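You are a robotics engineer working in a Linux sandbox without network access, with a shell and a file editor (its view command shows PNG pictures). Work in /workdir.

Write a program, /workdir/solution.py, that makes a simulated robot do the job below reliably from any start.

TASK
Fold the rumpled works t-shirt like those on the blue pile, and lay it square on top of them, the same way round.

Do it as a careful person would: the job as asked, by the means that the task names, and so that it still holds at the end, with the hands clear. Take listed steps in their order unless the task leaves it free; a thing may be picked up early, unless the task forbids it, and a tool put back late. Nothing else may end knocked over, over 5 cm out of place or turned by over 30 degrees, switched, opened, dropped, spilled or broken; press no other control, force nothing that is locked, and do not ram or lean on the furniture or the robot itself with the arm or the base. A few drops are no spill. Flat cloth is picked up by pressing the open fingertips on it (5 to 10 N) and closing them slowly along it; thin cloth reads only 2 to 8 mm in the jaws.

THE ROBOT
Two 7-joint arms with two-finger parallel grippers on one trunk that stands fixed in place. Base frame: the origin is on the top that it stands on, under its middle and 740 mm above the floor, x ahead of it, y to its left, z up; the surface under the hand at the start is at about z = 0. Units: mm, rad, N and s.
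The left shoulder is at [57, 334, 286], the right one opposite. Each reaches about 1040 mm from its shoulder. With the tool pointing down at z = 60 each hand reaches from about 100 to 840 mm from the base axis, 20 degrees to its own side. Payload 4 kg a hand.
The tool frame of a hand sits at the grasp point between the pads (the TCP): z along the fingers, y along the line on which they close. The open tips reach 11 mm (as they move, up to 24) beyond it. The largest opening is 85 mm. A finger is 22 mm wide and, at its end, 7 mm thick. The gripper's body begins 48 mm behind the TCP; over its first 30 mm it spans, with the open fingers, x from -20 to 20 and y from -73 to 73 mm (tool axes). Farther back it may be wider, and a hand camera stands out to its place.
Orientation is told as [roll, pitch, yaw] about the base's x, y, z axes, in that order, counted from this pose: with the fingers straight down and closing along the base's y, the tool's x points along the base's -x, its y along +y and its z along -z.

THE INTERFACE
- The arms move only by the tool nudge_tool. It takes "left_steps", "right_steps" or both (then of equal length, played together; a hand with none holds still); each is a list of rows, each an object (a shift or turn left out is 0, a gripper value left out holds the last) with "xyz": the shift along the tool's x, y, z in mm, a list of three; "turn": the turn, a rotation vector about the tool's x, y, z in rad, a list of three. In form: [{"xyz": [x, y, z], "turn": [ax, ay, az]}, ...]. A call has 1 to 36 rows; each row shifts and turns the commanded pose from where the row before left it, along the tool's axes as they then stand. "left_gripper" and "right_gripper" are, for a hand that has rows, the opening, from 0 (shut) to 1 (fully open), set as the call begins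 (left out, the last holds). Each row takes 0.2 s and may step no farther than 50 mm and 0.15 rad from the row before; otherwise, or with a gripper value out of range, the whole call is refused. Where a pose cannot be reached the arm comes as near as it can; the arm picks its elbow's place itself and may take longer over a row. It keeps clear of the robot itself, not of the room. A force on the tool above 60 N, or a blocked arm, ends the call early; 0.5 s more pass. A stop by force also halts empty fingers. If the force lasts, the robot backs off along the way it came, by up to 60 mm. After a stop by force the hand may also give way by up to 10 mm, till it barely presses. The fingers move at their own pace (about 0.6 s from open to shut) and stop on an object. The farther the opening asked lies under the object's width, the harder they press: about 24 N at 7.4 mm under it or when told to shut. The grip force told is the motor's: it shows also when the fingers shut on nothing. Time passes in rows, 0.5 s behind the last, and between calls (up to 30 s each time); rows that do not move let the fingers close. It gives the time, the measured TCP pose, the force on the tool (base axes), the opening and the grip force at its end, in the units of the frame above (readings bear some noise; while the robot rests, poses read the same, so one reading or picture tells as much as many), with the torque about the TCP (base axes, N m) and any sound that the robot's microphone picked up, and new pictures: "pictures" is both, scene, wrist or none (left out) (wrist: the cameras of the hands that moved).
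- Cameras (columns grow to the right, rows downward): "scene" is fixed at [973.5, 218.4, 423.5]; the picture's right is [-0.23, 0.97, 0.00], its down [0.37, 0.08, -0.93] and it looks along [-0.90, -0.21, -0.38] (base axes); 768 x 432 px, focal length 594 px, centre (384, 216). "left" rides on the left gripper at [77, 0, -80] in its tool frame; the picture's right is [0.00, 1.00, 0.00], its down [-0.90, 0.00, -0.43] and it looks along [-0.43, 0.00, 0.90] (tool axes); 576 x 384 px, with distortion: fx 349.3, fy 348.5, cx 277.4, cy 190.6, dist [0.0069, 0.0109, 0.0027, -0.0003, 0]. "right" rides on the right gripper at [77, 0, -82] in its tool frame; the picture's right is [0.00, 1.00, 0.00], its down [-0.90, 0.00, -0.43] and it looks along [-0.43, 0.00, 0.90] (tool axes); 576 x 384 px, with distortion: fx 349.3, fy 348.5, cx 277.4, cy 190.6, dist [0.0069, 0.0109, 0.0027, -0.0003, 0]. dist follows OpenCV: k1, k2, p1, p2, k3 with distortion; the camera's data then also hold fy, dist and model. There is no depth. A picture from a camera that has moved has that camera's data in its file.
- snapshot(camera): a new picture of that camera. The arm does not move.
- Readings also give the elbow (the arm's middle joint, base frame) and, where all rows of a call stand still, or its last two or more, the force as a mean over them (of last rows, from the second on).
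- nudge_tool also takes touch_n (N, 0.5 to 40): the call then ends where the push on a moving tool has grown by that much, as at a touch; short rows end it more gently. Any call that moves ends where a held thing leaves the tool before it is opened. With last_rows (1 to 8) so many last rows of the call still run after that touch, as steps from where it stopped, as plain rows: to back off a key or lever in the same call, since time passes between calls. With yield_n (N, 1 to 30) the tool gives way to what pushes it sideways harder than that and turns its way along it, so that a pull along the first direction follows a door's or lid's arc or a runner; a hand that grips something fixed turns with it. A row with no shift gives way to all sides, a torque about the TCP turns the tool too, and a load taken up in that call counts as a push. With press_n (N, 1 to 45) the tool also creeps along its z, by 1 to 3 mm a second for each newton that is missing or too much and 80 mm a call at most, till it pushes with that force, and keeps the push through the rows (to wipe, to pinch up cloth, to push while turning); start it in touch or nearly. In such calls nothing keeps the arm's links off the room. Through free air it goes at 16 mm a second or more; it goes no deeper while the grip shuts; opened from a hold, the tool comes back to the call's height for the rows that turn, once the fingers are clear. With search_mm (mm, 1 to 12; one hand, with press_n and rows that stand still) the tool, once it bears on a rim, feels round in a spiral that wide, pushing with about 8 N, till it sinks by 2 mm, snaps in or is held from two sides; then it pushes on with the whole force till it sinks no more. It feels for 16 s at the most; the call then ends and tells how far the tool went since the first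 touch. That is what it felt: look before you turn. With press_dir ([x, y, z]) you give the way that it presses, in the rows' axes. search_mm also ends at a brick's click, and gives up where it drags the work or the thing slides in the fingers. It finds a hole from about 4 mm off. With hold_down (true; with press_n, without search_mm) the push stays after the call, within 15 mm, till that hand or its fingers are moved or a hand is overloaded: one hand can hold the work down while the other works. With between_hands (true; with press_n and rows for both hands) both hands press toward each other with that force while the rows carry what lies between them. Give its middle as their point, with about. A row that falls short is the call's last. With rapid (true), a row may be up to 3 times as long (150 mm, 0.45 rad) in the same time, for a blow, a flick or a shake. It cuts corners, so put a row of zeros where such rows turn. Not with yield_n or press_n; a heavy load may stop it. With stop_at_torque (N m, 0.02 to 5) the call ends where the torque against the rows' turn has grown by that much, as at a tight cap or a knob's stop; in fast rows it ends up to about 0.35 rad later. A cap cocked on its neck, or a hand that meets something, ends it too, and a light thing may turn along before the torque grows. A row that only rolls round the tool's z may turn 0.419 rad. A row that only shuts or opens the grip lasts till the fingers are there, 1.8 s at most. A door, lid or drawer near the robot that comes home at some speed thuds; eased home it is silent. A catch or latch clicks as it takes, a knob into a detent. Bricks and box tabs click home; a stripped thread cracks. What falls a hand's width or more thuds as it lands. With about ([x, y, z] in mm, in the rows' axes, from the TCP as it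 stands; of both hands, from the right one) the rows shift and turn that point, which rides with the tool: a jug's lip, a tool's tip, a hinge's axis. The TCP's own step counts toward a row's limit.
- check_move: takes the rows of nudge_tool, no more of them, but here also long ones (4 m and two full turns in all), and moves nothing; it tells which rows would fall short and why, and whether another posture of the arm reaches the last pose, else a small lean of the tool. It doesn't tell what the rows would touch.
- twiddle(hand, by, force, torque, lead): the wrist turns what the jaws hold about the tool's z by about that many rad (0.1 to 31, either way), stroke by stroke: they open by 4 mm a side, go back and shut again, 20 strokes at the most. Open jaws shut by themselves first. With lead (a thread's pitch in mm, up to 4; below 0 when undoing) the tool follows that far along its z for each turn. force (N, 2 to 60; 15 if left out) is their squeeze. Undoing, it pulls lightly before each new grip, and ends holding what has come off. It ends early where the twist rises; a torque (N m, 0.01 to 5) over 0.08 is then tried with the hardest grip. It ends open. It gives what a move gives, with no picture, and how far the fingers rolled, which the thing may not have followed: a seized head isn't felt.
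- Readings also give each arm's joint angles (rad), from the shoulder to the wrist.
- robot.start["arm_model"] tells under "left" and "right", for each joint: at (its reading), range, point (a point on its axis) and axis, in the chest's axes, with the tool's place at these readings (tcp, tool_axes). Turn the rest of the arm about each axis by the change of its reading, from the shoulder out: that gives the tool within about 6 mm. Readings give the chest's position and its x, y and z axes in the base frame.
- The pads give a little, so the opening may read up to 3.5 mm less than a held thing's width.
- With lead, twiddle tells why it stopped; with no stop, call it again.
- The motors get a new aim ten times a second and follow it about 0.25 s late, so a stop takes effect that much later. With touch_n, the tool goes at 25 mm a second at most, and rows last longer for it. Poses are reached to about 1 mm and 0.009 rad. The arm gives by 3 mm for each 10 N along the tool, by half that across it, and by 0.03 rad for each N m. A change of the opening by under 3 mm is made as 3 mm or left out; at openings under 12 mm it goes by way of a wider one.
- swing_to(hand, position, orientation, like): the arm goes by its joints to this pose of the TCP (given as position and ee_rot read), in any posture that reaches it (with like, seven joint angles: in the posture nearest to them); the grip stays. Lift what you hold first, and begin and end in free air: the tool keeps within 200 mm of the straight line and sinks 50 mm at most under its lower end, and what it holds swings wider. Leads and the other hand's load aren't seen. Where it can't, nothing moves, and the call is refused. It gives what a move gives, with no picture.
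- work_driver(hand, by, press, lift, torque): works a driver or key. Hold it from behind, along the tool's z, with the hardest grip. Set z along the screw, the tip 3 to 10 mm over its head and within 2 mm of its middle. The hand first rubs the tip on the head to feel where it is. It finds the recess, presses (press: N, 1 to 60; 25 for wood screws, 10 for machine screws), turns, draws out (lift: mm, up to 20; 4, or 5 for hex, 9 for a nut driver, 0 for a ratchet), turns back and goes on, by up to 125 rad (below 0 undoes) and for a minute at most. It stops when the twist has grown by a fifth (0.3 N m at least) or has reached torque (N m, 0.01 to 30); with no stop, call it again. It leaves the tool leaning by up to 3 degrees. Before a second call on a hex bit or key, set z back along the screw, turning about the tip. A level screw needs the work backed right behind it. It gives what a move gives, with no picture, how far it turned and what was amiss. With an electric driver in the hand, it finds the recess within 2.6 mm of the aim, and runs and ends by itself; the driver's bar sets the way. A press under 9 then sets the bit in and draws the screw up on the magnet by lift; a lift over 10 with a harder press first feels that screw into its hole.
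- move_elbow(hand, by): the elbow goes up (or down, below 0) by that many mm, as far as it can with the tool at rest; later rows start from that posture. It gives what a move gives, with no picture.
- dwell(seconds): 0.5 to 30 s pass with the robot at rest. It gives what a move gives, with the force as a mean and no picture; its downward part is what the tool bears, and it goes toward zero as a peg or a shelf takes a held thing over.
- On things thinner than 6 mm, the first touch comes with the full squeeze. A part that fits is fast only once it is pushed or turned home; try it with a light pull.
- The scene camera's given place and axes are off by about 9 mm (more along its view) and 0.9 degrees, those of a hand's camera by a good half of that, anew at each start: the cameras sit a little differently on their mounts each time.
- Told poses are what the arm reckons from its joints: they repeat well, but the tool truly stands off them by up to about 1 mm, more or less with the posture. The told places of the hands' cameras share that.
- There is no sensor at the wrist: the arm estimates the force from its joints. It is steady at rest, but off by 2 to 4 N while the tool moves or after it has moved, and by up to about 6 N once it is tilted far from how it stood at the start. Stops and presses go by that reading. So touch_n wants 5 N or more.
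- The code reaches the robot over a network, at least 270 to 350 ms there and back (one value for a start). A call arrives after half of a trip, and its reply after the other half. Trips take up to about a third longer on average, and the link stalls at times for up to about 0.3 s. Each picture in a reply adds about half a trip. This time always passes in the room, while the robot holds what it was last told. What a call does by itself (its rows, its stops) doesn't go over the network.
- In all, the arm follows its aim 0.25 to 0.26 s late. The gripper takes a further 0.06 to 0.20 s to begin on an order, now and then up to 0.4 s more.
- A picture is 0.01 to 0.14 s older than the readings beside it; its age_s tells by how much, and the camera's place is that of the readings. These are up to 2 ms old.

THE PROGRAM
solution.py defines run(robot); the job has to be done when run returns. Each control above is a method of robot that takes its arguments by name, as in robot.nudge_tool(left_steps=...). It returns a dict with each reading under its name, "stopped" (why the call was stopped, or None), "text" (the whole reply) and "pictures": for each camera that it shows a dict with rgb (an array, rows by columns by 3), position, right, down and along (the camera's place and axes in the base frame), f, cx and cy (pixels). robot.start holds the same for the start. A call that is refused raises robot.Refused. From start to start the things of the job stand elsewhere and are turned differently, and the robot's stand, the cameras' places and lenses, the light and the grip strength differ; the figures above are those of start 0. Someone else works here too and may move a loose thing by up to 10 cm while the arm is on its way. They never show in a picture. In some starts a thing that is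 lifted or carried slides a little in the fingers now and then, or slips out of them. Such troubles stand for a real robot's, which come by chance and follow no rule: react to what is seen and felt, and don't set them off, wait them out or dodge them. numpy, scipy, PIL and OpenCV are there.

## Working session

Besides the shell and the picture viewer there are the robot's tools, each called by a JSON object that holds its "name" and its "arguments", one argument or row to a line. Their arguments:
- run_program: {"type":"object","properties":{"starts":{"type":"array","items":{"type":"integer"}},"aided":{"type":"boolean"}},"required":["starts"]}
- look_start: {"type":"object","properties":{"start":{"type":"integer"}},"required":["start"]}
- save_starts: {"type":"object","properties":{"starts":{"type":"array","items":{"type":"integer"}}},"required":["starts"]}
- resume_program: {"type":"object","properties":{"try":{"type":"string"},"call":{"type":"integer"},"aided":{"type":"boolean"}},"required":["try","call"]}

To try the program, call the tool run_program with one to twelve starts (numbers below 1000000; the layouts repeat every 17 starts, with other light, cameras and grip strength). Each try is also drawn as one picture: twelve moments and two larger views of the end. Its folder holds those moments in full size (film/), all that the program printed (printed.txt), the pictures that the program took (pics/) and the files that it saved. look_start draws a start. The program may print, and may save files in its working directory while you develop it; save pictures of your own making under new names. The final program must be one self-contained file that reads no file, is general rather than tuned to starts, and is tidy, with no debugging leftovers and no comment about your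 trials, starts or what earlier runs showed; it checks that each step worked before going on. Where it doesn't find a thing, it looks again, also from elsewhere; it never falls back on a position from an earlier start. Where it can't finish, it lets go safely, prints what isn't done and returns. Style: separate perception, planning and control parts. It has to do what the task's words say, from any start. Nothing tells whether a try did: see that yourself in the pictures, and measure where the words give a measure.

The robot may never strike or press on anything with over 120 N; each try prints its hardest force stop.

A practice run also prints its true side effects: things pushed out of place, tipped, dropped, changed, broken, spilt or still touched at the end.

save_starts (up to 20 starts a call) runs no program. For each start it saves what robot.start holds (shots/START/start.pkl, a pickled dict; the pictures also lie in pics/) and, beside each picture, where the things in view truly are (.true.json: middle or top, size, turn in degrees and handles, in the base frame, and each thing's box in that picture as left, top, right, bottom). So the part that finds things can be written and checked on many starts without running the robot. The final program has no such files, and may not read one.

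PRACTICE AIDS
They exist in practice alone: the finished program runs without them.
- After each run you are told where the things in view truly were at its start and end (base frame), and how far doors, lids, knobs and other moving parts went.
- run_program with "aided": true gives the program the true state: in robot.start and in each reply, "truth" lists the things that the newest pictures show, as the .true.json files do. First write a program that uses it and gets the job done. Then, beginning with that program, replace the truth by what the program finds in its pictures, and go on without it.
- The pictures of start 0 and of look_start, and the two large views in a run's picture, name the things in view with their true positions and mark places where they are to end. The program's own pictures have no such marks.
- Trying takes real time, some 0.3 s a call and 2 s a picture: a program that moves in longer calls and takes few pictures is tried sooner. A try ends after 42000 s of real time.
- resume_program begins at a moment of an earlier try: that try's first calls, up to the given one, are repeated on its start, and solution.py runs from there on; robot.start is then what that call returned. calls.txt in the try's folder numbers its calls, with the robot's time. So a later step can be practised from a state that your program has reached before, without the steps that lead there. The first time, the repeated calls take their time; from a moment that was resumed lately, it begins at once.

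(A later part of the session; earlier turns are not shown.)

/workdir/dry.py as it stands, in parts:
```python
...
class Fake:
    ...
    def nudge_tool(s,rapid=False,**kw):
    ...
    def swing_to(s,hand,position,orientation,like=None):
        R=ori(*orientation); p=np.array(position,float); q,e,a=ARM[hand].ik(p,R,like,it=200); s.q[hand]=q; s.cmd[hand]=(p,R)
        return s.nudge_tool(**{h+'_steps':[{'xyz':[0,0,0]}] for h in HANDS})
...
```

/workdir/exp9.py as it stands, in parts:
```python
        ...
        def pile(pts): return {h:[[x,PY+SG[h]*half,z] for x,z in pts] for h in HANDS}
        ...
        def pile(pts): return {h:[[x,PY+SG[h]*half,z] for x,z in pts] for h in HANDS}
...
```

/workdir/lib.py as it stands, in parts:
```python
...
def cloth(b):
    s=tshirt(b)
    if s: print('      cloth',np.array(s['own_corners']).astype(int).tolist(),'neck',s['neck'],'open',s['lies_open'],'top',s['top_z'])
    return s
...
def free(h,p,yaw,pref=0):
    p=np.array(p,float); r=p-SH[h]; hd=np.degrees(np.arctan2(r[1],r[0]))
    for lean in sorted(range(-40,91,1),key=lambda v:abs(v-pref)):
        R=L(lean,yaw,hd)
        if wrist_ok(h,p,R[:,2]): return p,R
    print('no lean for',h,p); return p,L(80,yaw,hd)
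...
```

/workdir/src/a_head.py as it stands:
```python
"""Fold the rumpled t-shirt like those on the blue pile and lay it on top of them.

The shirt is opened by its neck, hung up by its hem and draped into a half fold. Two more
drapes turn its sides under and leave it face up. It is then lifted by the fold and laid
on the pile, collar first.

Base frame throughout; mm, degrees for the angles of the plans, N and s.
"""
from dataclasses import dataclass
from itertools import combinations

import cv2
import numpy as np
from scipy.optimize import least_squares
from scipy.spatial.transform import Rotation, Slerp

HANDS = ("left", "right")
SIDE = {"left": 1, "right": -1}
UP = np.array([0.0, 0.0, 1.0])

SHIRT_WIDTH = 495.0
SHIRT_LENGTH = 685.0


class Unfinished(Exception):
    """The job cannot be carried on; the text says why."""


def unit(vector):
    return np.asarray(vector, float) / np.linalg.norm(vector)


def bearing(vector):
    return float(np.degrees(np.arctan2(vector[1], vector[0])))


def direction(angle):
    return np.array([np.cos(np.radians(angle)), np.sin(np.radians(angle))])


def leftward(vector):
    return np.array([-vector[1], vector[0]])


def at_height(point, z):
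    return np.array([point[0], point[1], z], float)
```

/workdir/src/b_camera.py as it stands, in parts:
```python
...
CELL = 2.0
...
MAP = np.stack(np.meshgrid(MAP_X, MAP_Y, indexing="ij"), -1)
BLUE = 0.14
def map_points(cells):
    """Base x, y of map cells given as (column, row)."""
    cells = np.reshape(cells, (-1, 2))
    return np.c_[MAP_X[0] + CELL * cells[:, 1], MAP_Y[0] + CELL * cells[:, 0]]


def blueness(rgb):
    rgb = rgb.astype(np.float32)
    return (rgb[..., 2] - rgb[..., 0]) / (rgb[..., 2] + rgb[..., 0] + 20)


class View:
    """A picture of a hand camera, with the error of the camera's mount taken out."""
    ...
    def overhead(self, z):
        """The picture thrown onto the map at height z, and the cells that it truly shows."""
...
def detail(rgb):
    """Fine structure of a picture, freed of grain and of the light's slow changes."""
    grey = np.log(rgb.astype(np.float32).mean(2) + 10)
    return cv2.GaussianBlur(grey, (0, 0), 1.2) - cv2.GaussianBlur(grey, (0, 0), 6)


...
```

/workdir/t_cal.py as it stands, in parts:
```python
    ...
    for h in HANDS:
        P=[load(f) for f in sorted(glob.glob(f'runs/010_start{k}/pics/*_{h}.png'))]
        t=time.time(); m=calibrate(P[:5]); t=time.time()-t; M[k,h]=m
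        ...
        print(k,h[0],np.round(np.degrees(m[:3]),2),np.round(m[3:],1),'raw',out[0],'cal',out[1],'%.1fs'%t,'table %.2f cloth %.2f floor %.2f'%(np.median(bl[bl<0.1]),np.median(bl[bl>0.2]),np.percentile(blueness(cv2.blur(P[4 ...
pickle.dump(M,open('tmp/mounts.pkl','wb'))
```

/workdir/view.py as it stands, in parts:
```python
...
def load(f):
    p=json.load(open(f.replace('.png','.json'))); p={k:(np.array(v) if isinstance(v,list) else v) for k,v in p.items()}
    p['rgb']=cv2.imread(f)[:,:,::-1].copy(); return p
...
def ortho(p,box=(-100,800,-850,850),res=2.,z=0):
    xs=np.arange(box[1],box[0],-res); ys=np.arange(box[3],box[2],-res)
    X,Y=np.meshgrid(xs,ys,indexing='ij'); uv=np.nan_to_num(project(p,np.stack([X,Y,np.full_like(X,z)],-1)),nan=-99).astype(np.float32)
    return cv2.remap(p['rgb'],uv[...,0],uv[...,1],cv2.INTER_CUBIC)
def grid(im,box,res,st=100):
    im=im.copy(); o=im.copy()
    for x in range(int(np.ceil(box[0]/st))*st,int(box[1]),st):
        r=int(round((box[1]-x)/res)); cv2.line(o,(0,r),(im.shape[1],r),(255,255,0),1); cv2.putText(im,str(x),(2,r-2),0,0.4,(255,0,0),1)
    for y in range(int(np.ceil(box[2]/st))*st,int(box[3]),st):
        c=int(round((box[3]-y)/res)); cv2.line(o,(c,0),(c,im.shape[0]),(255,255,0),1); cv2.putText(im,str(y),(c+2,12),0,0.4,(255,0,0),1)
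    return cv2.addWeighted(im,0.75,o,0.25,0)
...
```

View /workdir/tmp/m.png

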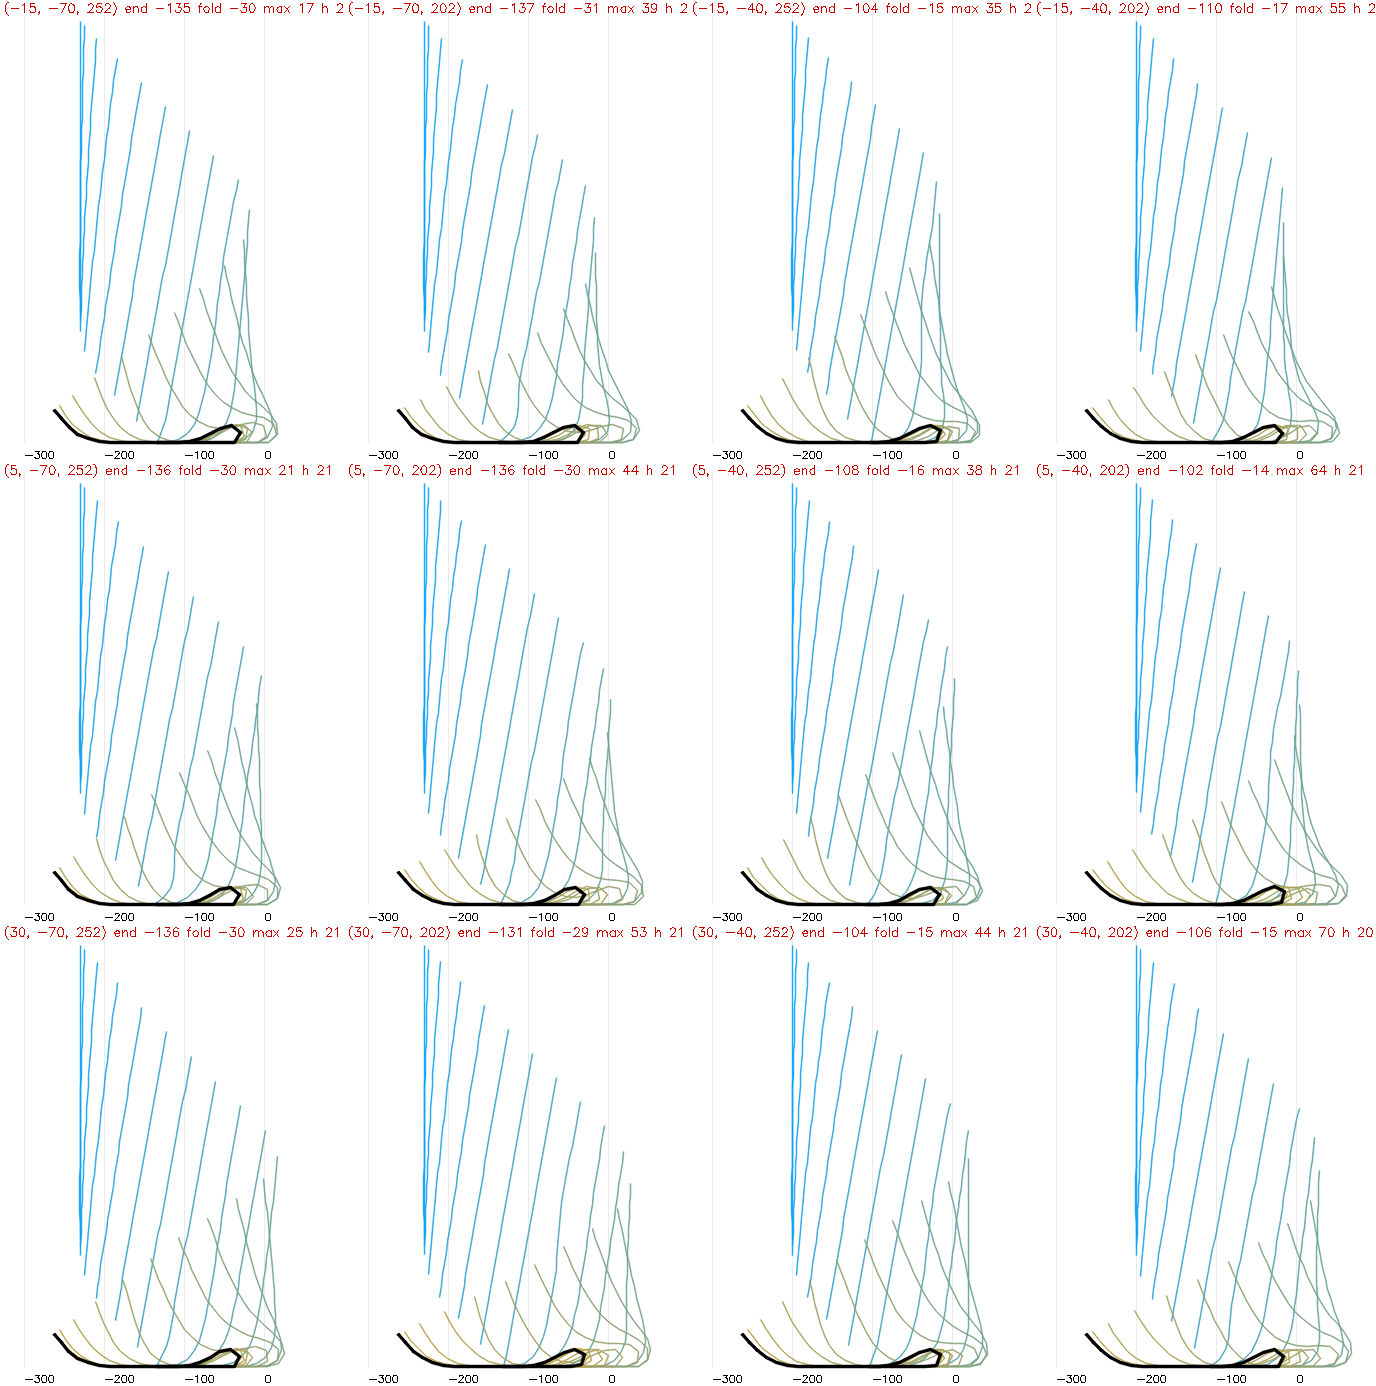

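```bash
cd /workdir && cat > t3.py <<'EOF'
import glob,sys,time,json,re,pickle
import numpy as np, cv2
from view import load, ortho, grid
exec(open('src/a_head.py').read()+open('src/b_camera.py').read()+open('src/c_find.py').read())
import lib
ims=[]
for k in [0,5,9,15]:
    T=json.load(open(f'shots/{k}/pics/000_scene.true.json'))['things']; tr=np.array(T[0]['own_corners'])[:2,:2]
    u=unit(tr[0]-tr[1]); v=-leftward(u); nk=np.array(T[0]['neck'][:2]); g=nk+12*v-18*u
    f=sorted(glob.glob(f'runs/010_start{k}/pics/*_right.png'))[4]
    box=(g[0]-120,g[0]+160,g[1]-140,g[1]+140); im=grid(ortho(load(f),box,0.6,30),box,0.6)
    px=lambda p:(int((box[3]-p[1])/0.6),int((box[1]-p[0])/0.6))
    cv2.circle(im,px(nk),4,(255,0,0),-1); cv2.line(im,px(g-42*u),px(g+42*u),(255,255,0),2); cv2.line(im,px(tr[0]),px(tr[1]),(0,255,0),1)
    ims.append(im); print(k,T[0]['neck'],(g-tr[0])@u,(g-tr[0])@v)
cv2.imwrite('tmp/m.png',np.hstack([i[:460,:460] for i in ims])[:,:,::-1])
EOF
python3 t3.py
```

```text
0 [281.0, 155.0, 2.0] -141.78484099412384 -118.14727480842416
5 [263.0, 200.0, 2.0] -141.15897313217138 -117.75695486959108
9 [161.0, 91.0, 2.0] -141.7858094973839 -117.19006682821004
15 [179.0, 43.0, 2.0] -141.84080155560108 -117.80160195493055
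```

View /workdir/tmp/m.png

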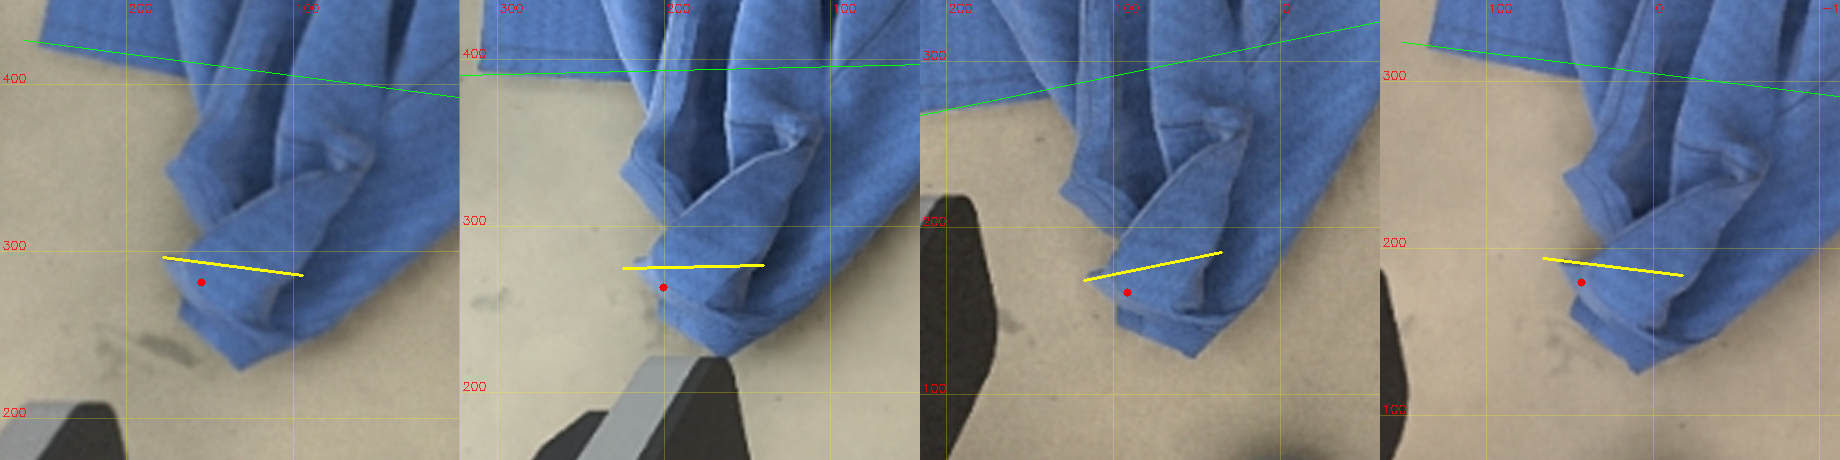

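```bash
cd /workdir && cat > src/a_head.py <<'EOF'
"""Fold the rumpled t-shirt like those on the blue pile and lay it on top of them.

The neck is lifted off the hem; the shirt is hung up by the hem and draped into a half fold,
face down. It is hung up by one side and draped face up, with the other side turned under.
Hung up by that new fold, it is draped on the pile, which turns the second side under.

Base frame throughout; mm, degrees, N and s.
"""
from dataclasses import dataclass
from itertools import combinations

import cv2
import numpy as np
from scipy.optimize import least_squares
from scipy.spatial.transform import Rotation

HANDS = ("left", "right")
SIDE = {"left": 1, "right": -1}
UP = np.array([0.0, 0.0, 1.0])

SHIRT_WIDTH = 492.0
SHIRT_LENGTH = 667.0


class Unfinished(Exception):
    """The job cannot be carried on; the text says why."""


def unit(vector):
    return np.asarray(vector, float) / np.linalg.norm(vector)


def bearing(vector):
    return float(np.degrees(np.arctan2(vector[1], vector[0])))


def direction(angle):
    return np.array([np.cos(np.radians(angle)), np.sin(np.radians(angle))])


def leftward(vector):
    return np.array([-vector[1], vector[0]])


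def at_height(point, z):
    return np.array([point[0], point[1], z], float)

EOF
cat > src/c_find.py <<'EOF'

class Outline:
    """The border of a patch of blue cloth on the map."""

    def __init__(self, mask, seen, rgb):
        border = max(cv2.findContours(mask, cv2.RETR_EXTERNAL, cv2.CHAIN_APPROX_NONE)[0], key=len)
        self.points = map_points(border)
        self.mask = cv2.fillPoly(np.zeros_like(mask), [border], 1) > 0
        self.area = self.mask.sum() * CELL ** 2
        self.middle = MAP[self.mask].mean(0)
        self.fullness = self.area / np.prod(cv2.minAreaRect(self.points.astype(np.float32))[1])
        self.whole = bool(seen[cv2.dilate(mask, np.ones((5, 5), np.uint8)) > 0].all())
        inner = cv2.erode(self.mask.astype(np.uint8), np.ones((9, 9), np.uint8)) > 0
        red = rgb[..., 0].astype(float)
        white = MAP[inner & (blueness(rgb) < 1.5 * BLUE) & (red > 1.7 * np.median(red[self.mask]))]
        self.logo = white.mean(0) if len(white) > 200 else None


def find_outlines(view, z, without=None):
    """All patches of blue cloth large enough for a shirt, the largest first."""
    rgb, seen = view.overhead(z)
    blue = (blueness(cv2.GaussianBlur(rgb, (0, 0), 0.6)) > BLUE) & seen
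    if without is not None:
        blue &= ~without
    count, labels, stats, _ = cv2.connectedComponentsWithStats(cv2.medianBlur(blue.astype(np.uint8), 3))
    large = [i for i in range(1, count) if stats[i, cv2.CC_STAT_AREA] * CELL ** 2 > 30000]
    return sorted((Outline((labels == i).astype(np.uint8), seen, rgb) for i in large), key=lambda o: -o.area)


def fit_line(points):
    """A point on the line through the points, its direction, and their scatter about it."""
    middle = points.mean(0)
    _, spread, axes = np.linalg.svd(points - middle, full_matrices=False)
    return middle, axes[0], spread[1] / np.sqrt(len(points))


class Panel:
    """A folded shirt with its collar toward the robot, in its own axes: along it and across, to the left."""

    def __init__(self, outline, z):
        self.outline, self.z = outline, z
        self.axes = np.eye(2)
        for _ in range(3):
            along, across = self.local(outline.points).T
            far = across[along > along.max() - 50]
            rim = (along > along.max() - 50) & (np.abs(across - (far.min() + far.max()) / 2) < 0.38 * np.ptp(far))
            line = fit_line(outline.points[rim])[1]
            self.axes = np.array([-leftward(line), line]) * np.sign(line[1])
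        self.points = self.local(outline.points)
        self.heading = bearing(self.axes[0])
        self.fold = float(np.median(self.points[rim, 0]))
        self.collar = float(self.points[:, 0].min())
        self.length = self.fold - self.collar
        self.left, self.right = (self.edge(side, self.fold - 40, 15) for side in (1, -1))
        self.width = self.left - self.right
        tips = self.points[self.points[:, 0] < self.collar + 16, 1]
        self.neck = (tips.min() + tips.max()) / 2

    def local(self, points):
        return np.asarray(points) @ self.axes.T

    def place(self, along, across):
        return np.array([along, across]) @ self.axes

    def edge(self, side, along, band=8.0):
        """How far the cloth reaches to the left (side 1) or right (-1), as a mean over a band."""
        reach = [np.max(side * self.points[np.abs(self.points[:, 0] - at) <= CELL, 1], initial=-np.inf)
                 for at in np.arange(along - band, along + band + 1, CELL)]
        if not np.isfinite(np.median(reach)):
            raise Unfinished("the shirt does not lie as a fold should")
        return side * float(np.median(reach))

    def footprint(self, margin):
        return cv2.distanceTransform((~self.outline.mask).astype(np.uint8), cv2.DIST_L2, 3) * CELL <= margin


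def surface_height(main, others, outline):
    """The height at which the pictures agree best on what lies within an outline."""
    region = cv2.erode(outline.mask.astype(np.uint8), np.ones((31, 31), np.uint8)) > 0
    heights = np.arange(9.0, 100.0, 3.0)
    agreement = []
    for z in heights:
        first = detail(main.overhead(z)[0])
        maps = [view.overhead(z) for view in others]
        agreement.append(sum(np.sum((first * detail(rgb))[region & seen]) for rgb, seen in maps))
    return float(heights[np.argmax(agreement)])


def find_pile(view, z):
    """The outline that is a square stack of folded shirts with the print up, or None."""
    stacks = [o for o in find_outlines(view, z) if o.fullness > 0.85 and o.logo is not None]
    return max(stacks, key=lambda o: o.fullness, default=None)


@dataclass
class Hem:
    corners: dict           # hand -> the corner on its side
    inward: dict            # hand -> from the hem's edge into the cloth at that corner
    across: np.ndarray      # from the right corner to the left one
    width: float


def square_corners(outline):
    """Corners of an outline where two straight edges meet about squarely: (place, its two edges, fault)."""
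    points, reach = outline.points, 22
    found = []
    for i in range(len(points)):
        ends = points[i - reach] - points[i], points[(i + reach) % len(points)] - points[i]
        if abs(ends[0] @ ends[1]) >= 0.5 * np.linalg.norm(ends[0]) * np.linalg.norm(ends[1]):
            continue
        lines = [fit_line(points[(i + sign * np.arange(4, reach + 1)) % len(points)]) for sign in (-1, 1)]
        edges = [line if line @ end > 0 else -line for (_, line, _), end in zip(lines, ends)]
        if abs(edges[0] @ edges[1]) > 0.55:
            continue
        place = lines[0][0] + edges[0] * np.linalg.solve(np.array(edges).T, lines[1][0] - lines[0][0])[0]
        inside = np.round((place + 12 * (edges[0] + edges[1]) - MAP[0, 0]) / CELL).astype(int)
        inside = np.clip(inside, 0, np.array(MAP.shape[:2]) - 1)
        if np.linalg.norm(place - points[i]) < 8 and outline.mask[tuple(inside)]:
            found.append((place, edges, lines[0][2] + lines[1][2] + 4 * abs(edges[0] @ edges[1])))
    corners = []
    for corner in sorted(found, key=lambda c: c[2]):
        if all(np.linalg.norm(corner[0] - other[0]) > 25 for other in corners):
            corners.append(corner)
    return corners


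def find_hem(outline):
    """The hem: two square corners a shirt's width apart whose edges point at each other."""
    best, least = None, 12.0
    for pair in combinations(square_corners(outline), 2):
        left, right = sorted(pair, key=lambda corner: -corner[0][1])
        width = np.linalg.norm(left[0] - right[0])
        across = (left[0] - right[0]) / width
        away = -leftward(across)
        fault, inward = abs(width - SHIRT_WIDTH) / 10 + left[2] + right[2], {}
        for hand, (_, edges, _) in (("left", left), ("right", right)):
            rim, seam = sorted(edges, key=lambda edge: SIDE[hand] * edge @ across)
            fault += 6 * np.linalg.norm(SIDE[hand] * rim + across) + 3 * np.linalg.norm(seam - away)
            inward[hand] = leftward(SIDE[hand] * rim)
        if fault < least:
            best, least = Hem({"left": left[0], "right": right[0]}, inward, across, width), fault
    return best


def find_neck(outline, hem):
    """The left rim of the bunch that lies out over the hem, a little in from its tip; None if the hem is free."""
    beyond = (outline.points - hem.corners["left"]) @ leftward(hem.across)
    if beyond.max() < 35:
        return None
    rim = outline.points[np.abs(beyond - max(beyond.max() - 50, 20)) < 6]
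    return rim[np.argmax(rim @ hem.across)]


def still_there(view, outline, point, z):
    """Whether a close picture shows the cloth round a point where the outline has it."""
    rgb, seen = view.overhead(z)
    blue = blueness(rgb) > BLUE
    lit = rgb.mean(2) > 0.6 * np.median(rgb.mean(2)[seen])
    depth = [cv2.distanceTransform(m.astype(np.uint8), cv2.DIST_L2, 3) * CELL for m in (outline.mask, ~outline.mask)]
    close = seen & (np.linalg.norm(MAP - point, axis=2) < 70)
    wrong = (blue & (depth[1] > 14)) | (~blue & lit & (depth[0] > 14))
    return np.sum(wrong & close) < 0.06 * max(close.sum(), 1)

EOF
cat > t_find.py <<'EOF'
import glob,sys,time,json,re,pickle
import numpy as np, cv2
from view import load
exec(open('src/a_head.py').read()+open('src/b_camera.py').read()+open('src/c_find.py').read())
np.set_printoptions(suppress=True,precision=1)
M=pickle.load(open('tmp/mounts.pkl','rb'))
for k in [0,1,3,4,5,7,8,9,12,13,15,16]:
    T=json.load(open(f'shots/{k}/pics/000_scene.true.json'))['things']; tr=np.array(T[0]['own_corners'])[:2,:2]
    import lib; PX,PY=lib.EDGE[k]-208.5,lib.PILEY[k]
    V={h:[View(load(f),M[k,h]) for f in sorted(glob.glob(f'runs/010_start{k}/pics/*_{h}.png'))] for h in HANDS}
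    o=find_pile(V['left'][4],30.); t=time.time(); z=surface_height(V['left'][5],V['left'][1:5],o); t=time.time()-t
    for i in (4,5):
        o=find_pile(V['left'][i],z); p=Panel(o,z); mid=(p.collar+p.fold)/2
        print(k,o.whole,'%.2f z %.0f deg %.1f'%(o.fullness,z,p.heading),'collar',p.place(p.collar,p.neck)-[PX,PY],'fold',p.place(p.fold,p.neck)-[PX,PY],'L',np.array([p.place(a,p.edge(1,a))[1]-PY for a in (p.collar+70,mid,p.fold-40)]),'R',np.array([p.place(a,p.edge(-1,a))[1]-PY for a in (p.collar+70,mid,p.fold-40)]),o.logo-[PX,PY],'%.1fs'%t)
    o=find_outlines(V['right'][4],3.,p.footprint(12))[0]; hem=find_hem(o)
    if hem is None: print('   no hem',o.whole); continue
    u=hem.across; v=-leftward(u); g=np.array(T[0]['neck'][:2])+12*v-18*u
    n=find_neck(find_outlines(V['right'][4],25.,p.footprint(12))[0],hem)
    print('    hem',o.whole,hem.corners['left']-tr[0],hem.corners['right']-tr[1],'%.0f'%hem.width,[round(bearing(hem.inward[h])-bearing(v)) for h in HANDS],'neck u,v %.0f %.0f'%((n-g)@u,(n-g)@v))
print(T[1:3])
EOF
python3 t_find.py
```

```text
0 True 0.95 z 27 deg 0.9 collar [-181.6  -10.2] fold [179.   -4.7] L [138. 138. 140.] R [-142. -140. -142.] [62.2  1.6] 2.3s
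0 True 0.95 z 27 deg 0.8 collar [-175.6   -2.2] fold [180.5   2.9] L [138. 138. 140.] R [-142. -136. -138.] [62.   0.4] 2.3s
    hem False [-1.  -3.4] [0. 4.] 490 [-5, 7] neck u,v 22 9
1 False 0.93 z 30 deg 0.8 collar [-175.4  -18.1] fold [180.2 -13.3] L [138. 138. 140.] R [-142. -140. -142.] [62.   1.1] 2.2s
1 False 0.94 z 30 deg 0.7 collar [-175.7   -0.2] fold [179.9   4. ] L [138. 138. 140.] R [-142.  -135.9 -138. ] [61.8  1. ] 2.2s
    hem False [33.  -0.3] [0.6 2.9] 489 [-6, 10] neck u,v 33 -5
3 True 0.95 z 27 deg 0.8 collar [-179.4   -7.2] fold [180.5  -2.3] L [138. 138. 140.] R [-140. -136. -138.] [62.4  1.1] 2.3s
3 False 0.95 z 27 deg 0.8 collar [-175.6   -1.2] fold [180.8   3.5] L [136. 140. 142.] R [-140.  -134.1 -136. ] [62.7  1.9] 2.3s
    hem True [ 4.6 -4.6] [-1.8  4. ] 490 [-6, 6] neck u,v 33 1
4 True 0.95 z 30 deg 0.7 collar [-177.7   -1.2] fold [177.2   3. ] L [138. 138. 140.] R [-140. -136. -138.] [59.8  0.8] 2.4s
4 True 0.94 z 30 deg 0.8 collar [-175.6   -0.2] fold [178.6   4.7] L [140. 138. 140.] R [-140.  -134.1 -136. ] [60.9  1.7] 2.4s
    hem False [ 1. -1.] [1.8 3.5] 493 [-5, 8] neck u,v 35 -4
5 True 0.95 z 30 deg 0.7 collar [-181.3   -8.2] fold [177.1  -4.1] L [140. 138. 140.] R [-142. -140. -142.] [60.6  1.3] 2.4s
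5 False 0.95 z 30 deg 0.8 collar [-175.6   -2.2] fold [178.    2.5] L [138. 138. 140.] R [-140.1 -136.  -138. ] [60.1  0.2] 2.4s
    hem False [ 2.7 -3.5] [-0.   2.2] 491 [-5, 6] neck u,v 25 31
7 True 0.95 z 30 deg 0.9 collar [-177.6   -5.2] fold [178.3   0.2] L [136.  136.  139.9] R [-142. -136. -138.] [60.3  0.4] 2.5s
7 False 0.94 z 30 deg 0.9 collar [-175.5   -2.2] fold [178.4   3.1] L [134. 136. 140.] R [-142. -136. -138.] [60.3  0.4] 2.5s
    hem False [22.7 -2. ] [2.1 2.1] 492 [-11, 10] neck u,v 35 -1
8 True 0.95 z 30 deg 0.8 collar [-181.5   -8.2] fold [177.7  -3.3] L [138. 138. 140.] R [-142.  -137.9 -138. ] [60.8  0.5] 2.4s
8 False 0.94 z 30 deg 0.9 collar [-175.6   -2.2] fold [178.5   3.4] L [138. 138. 140.] R [-142. -136. -136.] [60.6  0.2] 2.4s
    hem True [ 0. -1.] [-0.8  5. ] 492 [-6, 7] neck u,v 36 -4
9 False 0.92 z 30 deg 0.9 collar [-177.2  -41.3] fold [178.9 -35.5] L [138. 138. 140.] R [-142. -140. -142.] [60.5  0.9] 2.3s
9 False 0.94 z 30 deg 0.9 collar [-175.5   -2.2] fold [178.5   3.2] L [136. 136. 140.] R [-134.  -135.9 -136.1] [60.9  0.7] 2.3s
    hem False [ 1.8 -3.6] [0.4 2.7] 492 [-6, 7] neck u,v 15 -14
12 False 0.95 z 30 deg 0.9 collar [-179.6   -6.2] fold [178.5  -0.5] L [138. 140. 142.] R [-140. -138. -140.] [61.5  2.7] 2.2s
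12 False 0.94 z 30 deg 0.9 collar [-175.5   -0.2] fold [178.8   5.4] L [134. 140. 142.] R [-140.  -134.1 -136. ] [61.7  2.5] 2.2s
    hem False [37.   8.9] [-0.   4.9] 490 [-15, 12] neck u,v 36 -8
13 False 0.95 z 27 deg 0.9 collar [-177.4  -17.2] fold [180.9 -11.6] L [140. 138. 140.] R [-140. -138. -140.] [62.9  1.8] 2.2s
13 False 0.94 z 27 deg 0.7 collar [-175.6   -1.2] fold [180.9   3.4] L [138. 138. 142.] R [-140. -136. -138.] [62.8  1.5] 2.2s
    hem False [10.   1.6] [-1.9  4. ] 491 [-18, 9] neck u,v 37 -4
15 True 0.95 z 27 deg 0.7 collar [-179.4   -4.2] fold [178.8   0.5] L [138. 138. 140.] R [-142.  -137.9 -138. ] [60.4  0.7] 2.3s
15 False 0.94 z 27 deg 0.9 collar [-177.4   -3.2] fold [178.7   2.6] L [132. 138. 140.] R [-142.  -136.1 -138. ] [60.3  0.5] 2.3s
    hem True [ 1.4 -4.4] [4. 2.] 491 [-5, 7] neck u,v 32 -1
16 True 0.95 z 30 deg 0.7 collar [-179.4   -6.2] fold [178.6  -1.7] L [138.1 138.  142. ] R [-140. -136. -138.] [60.5  2.3] 2.3s
16 True 0.95 z 30 deg 0.8 collar [-177.5   -1.2] fold [178.5   3.9] L [138. 138. 140.] R [-140.  -134.1 -136. ] [60.4  1.6] 2.3s
    hem True [-0.5 -2.5] [3.  4.2] 490 [-6, 8] neck u,v 35 -2
[{'name': 'folded works t-shirt', 'centre': [427.0, 424.0, 29.0], 'size': [286.0, 372.0, 20.0], 'yaw': 91.0, 'tilt': 0, 'foot_top_z': [20.0, 39.0], 'box': [645, 336, 768, 432]}, {'name': 'folded works t-shirt', 'centre': [409.0, 419.0, 9.0], 'size': [286.0, 372.0, 20.0], 'yaw': 89.0, 'tilt': 0, 'foot_top_z': [-4.0, 22.0], 'box': [642, 346, 688, 432]}]
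```

```bash
cd /workdir && python3 - <<'EOF'
s=open('src/c_find.py').read()
s=s.replace('''    inward: dict            # hand -> from the hem's edge into the cloth at that corner
''','').replace('''        fault, inward = abs(width - SHIRT_WIDTH) / 10 + left[2] + right[2], {}''','''        fault = abs(width - SHIRT_WIDTH) / 10 + left[2] + right[2]''').replace('''            inward[hand] = leftward(SIDE[hand] * rim)
''','').replace('right[0]}, inward, across, width)','right[0]}, across, width)')
open('src/c_find.py','w').write(s)
EOF
cat > src/d_plan.py <<'EOF'

# ======================================================================================
# Planning
#
# A pose is (x, y, z, yaw, pitch, twist). Its place is that of the tip: the point beyond the
# fingers at which held cloth has bent away from them. Pitch leans the fingers along their
# closing line, toward yaw + 90; twist leans them about that line, toward yaw.
# ======================================================================================

TIP = 38.0
FINGERS_DOWN = Rotation.from_matrix(np.diag([-1.0, 1.0, -1.0]))
SHOULDER = {hand: np.array([57.0, 334.0 * SIDE[hand], 286.0]) for hand in HANDS}
UPPER_ARM, FOREARM, WRIST_TO_TIP = 421.0, 314.0, 309.0 + TIP
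CAMERA_PLACE, CAMERA_TILT = np.array([77.0, 0.0, -81.0 - TIP]), 25.5

HELD = 35.0         # of a hanging sheet, this much lies between its held edge and the tips
SETTLES = 45.0      # let go, that edge falls this far beyond the tips
BEND = 11.0         # a fold takes up this much cloth
SLEEVE = 170.0      # a sleeve hangs this far under the shirt's side


def rotation(poses):
    return Rotation.from_euler("ZXY", np.asarray(poses)[..., 3:] * [1, 1, -1], degrees=True) * FINGERS_DOWN


def tool_centre(poses):
    return np.asarray(poses)[..., :3] - TIP * rotation(poses).apply(UP)


def pose_at(point, z, yaw=180.0):
    return np.array([point[0], point[1], z, yaw, 0.0, 0.0])


def raised(pose, by):
    return pose + np.r_[UP * by, 0, 0, 0]


def camera_pose(place, yaw=180.0, tilt=0.0):
    """The pose that puts the hand's camera at a place, looking down; tilt turns its view toward the fingers."""
    angles = [yaw, 0.0, tilt - CAMERA_TILT]
    return np.r_[place - rotation(np.r_[0, 0, 0, angles]).apply(CAMERA_PLACE), angles]


def viewpoint(middle, height=670.0):
    """A pose from which a shirt shows whole, clear of the fingers, with the wrist clear of the trunk."""
    aim = middle[0] - 105
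    x = max(aim, 320.0)
    return camera_pose(np.array([x, middle[1], height]), tilt=np.degrees(np.arctan2(x - aim, height)))


def strain(hand, poses, nearest=285.0):
    """By how much poses overstretch the arm, fold it too tightly or overbend its wrist."""
    fingers = rotation(poses).apply(UP)
    wrist = np.asarray(poses)[..., :3] - WRIST_TO_TIP * fingers - SHOULDER[hand]
    span = np.linalg.norm(wrist, axis=-1)
    relief = np.arccos(np.clip((span ** 2 + FOREARM ** 2 - UPPER_ARM ** 2) / (2 * span * FOREARM), -1, 1))
    bend = np.arccos(np.clip((wrist * fingers).sum(-1) / span, -1, 1)) - relief
    return np.maximum(span - 712, 0) + np.maximum(nearest - span, 0) + 200 * np.maximum(bend - 1.88, 0)


def route(hand, start, tips, yaw, pitch=None, twist=0.0):
    """Poses from a start through the tips, leaning smoothly and no more than the arm's reach needs."""
    corners = np.vstack([start[:3], tips])
    places = np.vstack([np.linspace(a, b, 2 + int(np.linalg.norm(b - a) / 50))[1:]
                        for a, b in zip(corners, corners[1:])])
    legs = np.linalg.norm(np.diff(np.vstack([start[:3], places]), axis=0), axis=1) + 5
    yaws = start[3] + (yaw - start[3]) * np.minimum(np.cumsum(legs) / min(legs.sum(), 500), 1)

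    def poses(lean):
        return np.c_[places, yaws, lean.reshape(-1, 2)]

    def misfit(lean):
        tried = poses(lean)
        change = np.diff(np.vstack([start[4:], tried[:, 4:]]), axis=0) * np.sqrt(50 / legs)[:, None]
        last = [] if pitch is None else [tried[-1, 4] - pitch]
        return np.r_[tried[:, 4] / 45, (tried[:, 5] - twist) / 12, change.ravel() / 5, strain(hand, tried), last]

    sideways = np.array([offset @ direction(y + 90) for offset, y in zip(places[:, :2] - SHOULDER[hand][:2], yaws)])
    guess = np.c_[np.degrees(np.arctan2(sideways, 500)), np.full(len(places), twist)]
    return poses(least_squares(misfit, guess.ravel(), ftol=1e-4, max_nfev=60).x)


def timed(paths, step, ramp):
    """Paths of equal length, cut into rows of 0.2 s that ease in and out and keep within a row's limits."""
    needs = []
    for path in paths.values():
        turns = rotation(path)
        needs += [np.linalg.norm(np.diff(path[:, :3], axis=0), axis=1) / step,
                  np.linalg.norm(np.diff(tool_centre(path), axis=0), axis=1) / 48.5,
                  (turns[:-1].inv() * turns[1:]).magnitude() / 0.143]
    clock = np.r_[0, np.cumsum(np.max(needs, axis=0) + 1e-6)]
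    speeds = np.zeros(0)
    while speeds.sum() < clock[-1]:
        row = np.arange(1, len(speeds) + 2)
        speeds = np.minimum(1, np.minimum(row, row[::-1]) / ramp)
    times = np.cumsum(speeds) / speeds.sum() * clock[-1]
    return {hand: np.array([np.interp(times, clock, column) for column in path.T]).T for hand, path in paths.items()}


def finger_reach(opening):
    """How far the ends of the fingers lie beyond the tool's centre."""
    return float(np.interp(opening, [0, 16, 30, 43, 50, 60, 70, 85], [24, 23.8, 23, 21.5, 20.3, 18.3, 15.8, 11]))


@dataclass
class Grip:
    """A pinch: the open fingers press on the cloth and rise as they shut, so that they stay at its level."""
    point: np.ndarray
    yaw: float
    opening: float
    level: float
    rises: bool = True

    def pose(self, hand):
        for twist in sorted(range(-36, 37, 2), key=abs):
            pose = np.r_[self.point + direction(self.yaw) * np.clip(twist / 2, -6, 6),
                         self.level + 11 * abs(np.sin(np.radians(twist))), self.yaw, 0, twist]
            pose[:3] += (TIP - finger_reach(self.opening)) * rotation(pose).apply(UP)
            if not strain(hand, pose, nearest=270) and not strain(hand, raised(pose, 100), nearest=270):
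                return pose
        raise Unfinished(f"the {hand} hand cannot reach its place on the shirt")

    def shutting(self, hand):
        pose = self.pose(hand)
        rise = np.r_[rotation(pose).apply(-UP) * (22.3 - finger_reach(self.opening)) * self.rises, 0, 0, 0]
        return pose + np.linspace(0, 1, 4)[:, None] * rise


def level_for(plies):
    return 0.9 * plies - 1.1


def neck_grip(rim, hem):
    return {"right": Grip(rim - 35 * hem.across, 90 + bearing(hem.across), 85, 19, rises=False)}


def hem_grips(hem):
    away = -leftward(hem.across)
    return {hand: Grip(hem.corners[hand] - SIDE[hand] * 17 * hem.across + 14 * away,
                       180 - SIDE[hand] * 90 + bearing(away), 50, level_for(2)) for hand in HANDS}


def side_grips(sheet):
    """At the right side of the half fold: by the shoulder, with the rolled sleeve, and at the fold."""
    near = sheet.collar + 128
    inner = sheet.right + 38
    opening = float(np.clip(inner - sheet.edge(-1, near) + 12, 50, 85))
    return {"left": Grip(sheet.place(near, inner - opening / 2), 180 + sheet.heading, opening, level_for(4)),
            "right": Grip(sheet.place(sheet.fold - 28, inner - 25), 180 + sheet.heading, 50, level_for(4))}


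def fold_grips(sheet, floor=0.0):
    """At the right edge, where the first side has been turned under."""
    return {hand: Grip(sheet.place(along, sheet.edge(-1, along) + 16), 180 + sheet.heading, 56, floor + level_for(8))
            for hand, along in (("right", sheet.collar + 92), ("left", sheet.fold - 35))}


def drape(hang, top, lead, run_up, lag, over, low, rest):
    """The way of the tips, as (distance, height), that lays a hanging sheet down and doubles it back.

    The fold comes to lie at distance 0 and the tips end at -top. The free end trails them by `lag`
    as it lands, and stays there; the rest is laid down at 45 degrees, out and back.
    """
    touch = lag - (hang - top - BEND - 4)
    turn = max(over, touch)
    start = [(touch - lead - run_up, hang + lead)] if run_up else []
    return np.array(start + [(touch - lead, hang + lead), (turn, hang - turn + touch), (turn - 15, top + 10),
                             (-0.6 * top, low * top), (-top, rest)])


def spread_out(way, onward, anchors, floor=0.0):
    """The tips of each hand for a drape, given where each one's line crosses the fold."""
    return {hand: np.c_[anchor + np.outer(way[:, 0], onward), floor + way[:, 1]] for hand, anchor in anchors.items()}


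def folded_size(pile):
    """Length and width to fold to; the thickness of the cloth at the folds is allowed for."""
    return pile.length + 6, pile.width + 3


def plan_half_fold(pile, span):
    length = folded_size(pile)[0]
    fold = min(585.0, pile.place(pile.fold, pile.neck)[0] + 14)
    middle = min(-95.0, pile.outline.points[:, 1].min() - 325)
    hang = SHIRT_LENGTH - 26
    way = drape(hang, top=hang - length - BEND - 4, lead=57, run_up=0, lag=TUNE["lag_h"], over=30, low=0.48, rest=5)
    return spread_out(way, direction(0), {hand: np.array([fold, middle + SIDE[hand] * span / 2]) for hand in HANDS})


def plan_first_side(sheet, grips, pile, correction=0.0):
    flap = (sheet.width - folded_size(pile)[1]) / 2 - BEND + correction
    hang = sheet.width - HELD
    top = hang - flap - BEND - 4
    fold = min(-195.0, pile.outline.points[:, 1].min() - 35 - SETTLES - top)
    way = drape(hang, top, lead=SLEEVE, run_up=TUNE["run_1"], lag=TUNE["lag_1"], over=10, low=0.48, rest=8)
    far = sheet.place(sheet.fold, sheet.neck)[0]
    return spread_out(way, direction(-90), {hand: np.array([far - sheet.fold + sheet.local(grip.point)[0], fold])
                                            for hand, grip in grips.items()})


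def centre_line(sheet):
    return sheet.local(sheet.outline.logo)[1]


def plan_last_drape(sheet, grips, pile):
    width = folded_size(pile)[1]
    width += centre_line(sheet) - sheet.right - width / 2
    way = drape(sheet.width - HELD, width - SETTLES, lead=SLEEVE, run_up=TUNE["run_2"], lag=TUNE["lag_2"], over=0, low=TUNE["low_2"], rest=TUNE["rest_2"])
    shift = (pile.collar + pile.fold - sheet.collar - sheet.fold) / 2
    anchors = {hand: pile.place(sheet.local(grip.point)[0] + shift, (pile.left + pile.right + width) / 2)
               for hand, grip in grips.items()}
    return spread_out(way, pile.axes[1], anchors, pile.z + 6)

EOF
cat > src/e_control.py <<'EOF'

# ======================================================================================
# Control
# ======================================================================================

ROWS_PER_CALL = 36
FULL_OPENING = 85.0


class Arms:
    """Moves the hands along planned poses, and keeps track of what was commanded."""

    def __init__(self, robot):
        self.robot = robot
        self.reply = robot.start
        self.pose = {}
        self.commanded = {}

    def measured(self, hand):
        return (np.array(self.reply[hand + "_position"], float),
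                Rotation.from_euler("xyz", self.reply[hand + "_ee_rot"]) * FINGERS_DOWN)

    def get_ready(self):
        """Bring both arms into the posture that leaves their wrists the most freedom."""
        for hand in HANDS:
            pose = pose_at([400, 330 * SIDE[hand]], 400 - TIP)
            self.reply = self.robot.swing_to(hand=hand, position=tool_centre(pose).tolist(), orientation=[0, 0, np.pi],
                                             like=[0, 0.1, 0, 1.4, 0, 1.6, 0])
            self.pose[hand], self.commanded[hand] = pose, self.measured(hand)

    def steps(self, hand, poses):
        place, turn = self.commanded[hand]
        rows = []
        for pose in poses:
            shift = turn.inv().apply(tool_centre(pose) - place)
            spin = (turn.inv() * rotation(pose)).as_rotvec()
            shift *= min(1, 49.9 / (np.linalg.norm(shift) + 1e-9))
            spin *= min(1, 0.149 / (np.linalg.norm(spin) + 1e-9))
            rows.append({"xyz": shift.tolist(), "turn": spin.tolist()})
            place, turn = place + turn.apply(shift), turn * Rotation.from_rotvec(spin)
        self.commanded[hand] = place, turn
        return rows

    def play(self, rows, opening=None, pictures=False):
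        """Run rows of poses for one hand or both; True if the hands arrived."""
        count = len(next(iter(rows.values())))
        for first in range(0, count, ROWS_PER_CALL):
            part = {hand: poses[first:first + ROWS_PER_CALL] for hand, poses in rows.items()}
            orders = {hand + "_steps": self.steps(hand, poses) for hand, poses in part.items()}
            for hand, width in (opening or {}).items():
                orders[hand + "_gripper"] = width / FULL_OPENING
            if pictures and first + ROWS_PER_CALL >= count:
                orders["pictures"] = "wrist"
            self.reply = self.robot.nudge_tool(**orders)
            if not all([self.arrived(hand, poses) for hand, poses in part.items()]):
                return False
        return True

    def arrived(self, hand, poses):
        place, turn = self.measured(hand)
        off = np.linalg.norm(tool_centre(poses) - place, axis=1) + 100 * (rotation(poses).inv() * turn).magnitude()
        if off[-1] < 15 and not self.reply["stopped"]:
            self.pose[hand] = poses[-1]
            return True
        self.pose[hand], self.commanded[hand] = poses[np.argmin(off)], (place, turn)
        return off[-1] < 15

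    def move(self, paths, step=48.0, ramp=1, rest=0, **how):
        """Go through lists of poses, of equal length for both hands, and rest for some rows."""
        fine = {}
        for hand, path in paths.items():
            nodes = np.vstack([self.pose[hand], path])
            fine[hand] = np.vstack([nodes[:1]] + [np.linspace(a, b, 5)[1:] for a, b in zip(nodes, nodes[1:])])
        rows = timed(fine, step, ramp)
        return self.play({hand: np.vstack([poses] + [poses[-1:]] * rest) for hand, poses in rows.items()}, **how)

    def travel(self, targets, **how):
        """Take empty hands to poses, rising before they cross the table and sinking after."""
        paths = {}
        for hand, target in targets.items():
            start = self.pose[hand]
            via = [start + share * (target - start) for share in (0.2, 0.5, 0.8)]
            for pose in via:
                pose[2] = max(pose[2], min(start[2], target[2]) + 70, 130)
            paths[hand] = np.array(via + [target])
        if not (self.move(paths, rest=1, **how) or self.move({h: [p] for h, p in targets.items()}, rest=1, **how)):
            raise Unfinished("an arm was held up on its way")

    def carry(self, tips, yaw, pitch=None, rest=0, pictures=False):
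        """Lead the held cloth through the tips; True if both the way and the grips held."""
        paths = {hand: route(hand, self.pose[hand], places, yaw[hand], pitch and pitch[hand]) for hand, places in tips.items()}
        count = max(len(path) for path in paths.values())
        return self.move(paths, step=45, ramp=3, rest=rest, pictures=pictures) and all(map(self.holding, tips))

    def holding(self, hand):
        return self.reply[hand + "_grip_width"] > 0.8

    def pinch(self, grips):
        """From above the grips: go down, shut, and tell whether every hand has cloth."""
        self.move({hand: [grip.pose(hand)] for hand, grip in grips.items()}, ramp=3,
                  opening={hand: grip.opening for hand, grip in grips.items()})
        self.play({hand: grip.shutting(hand) for hand, grip in grips.items()}, opening=dict.fromkeys(grips, 0))
        return all(map(self.holding, grips))

    def release(self, hands, away=(0.0, 0.0)):
        """Open a little, draw the fingers out of the cloth and rise."""
        way = [(0, 0), (0, 0), (0.5, 4), (1, 15), (1.2, 45), (1.2, 90)]
        rows = np.array([np.r_[share * np.asarray(away), z, 0, 0, 0] for share, z in way])
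        self.play({hand: self.pose[hand] + rows for hand in hands}, opening=dict.fromkeys(hands, 30))

EOF
```

```text
(no output)
```

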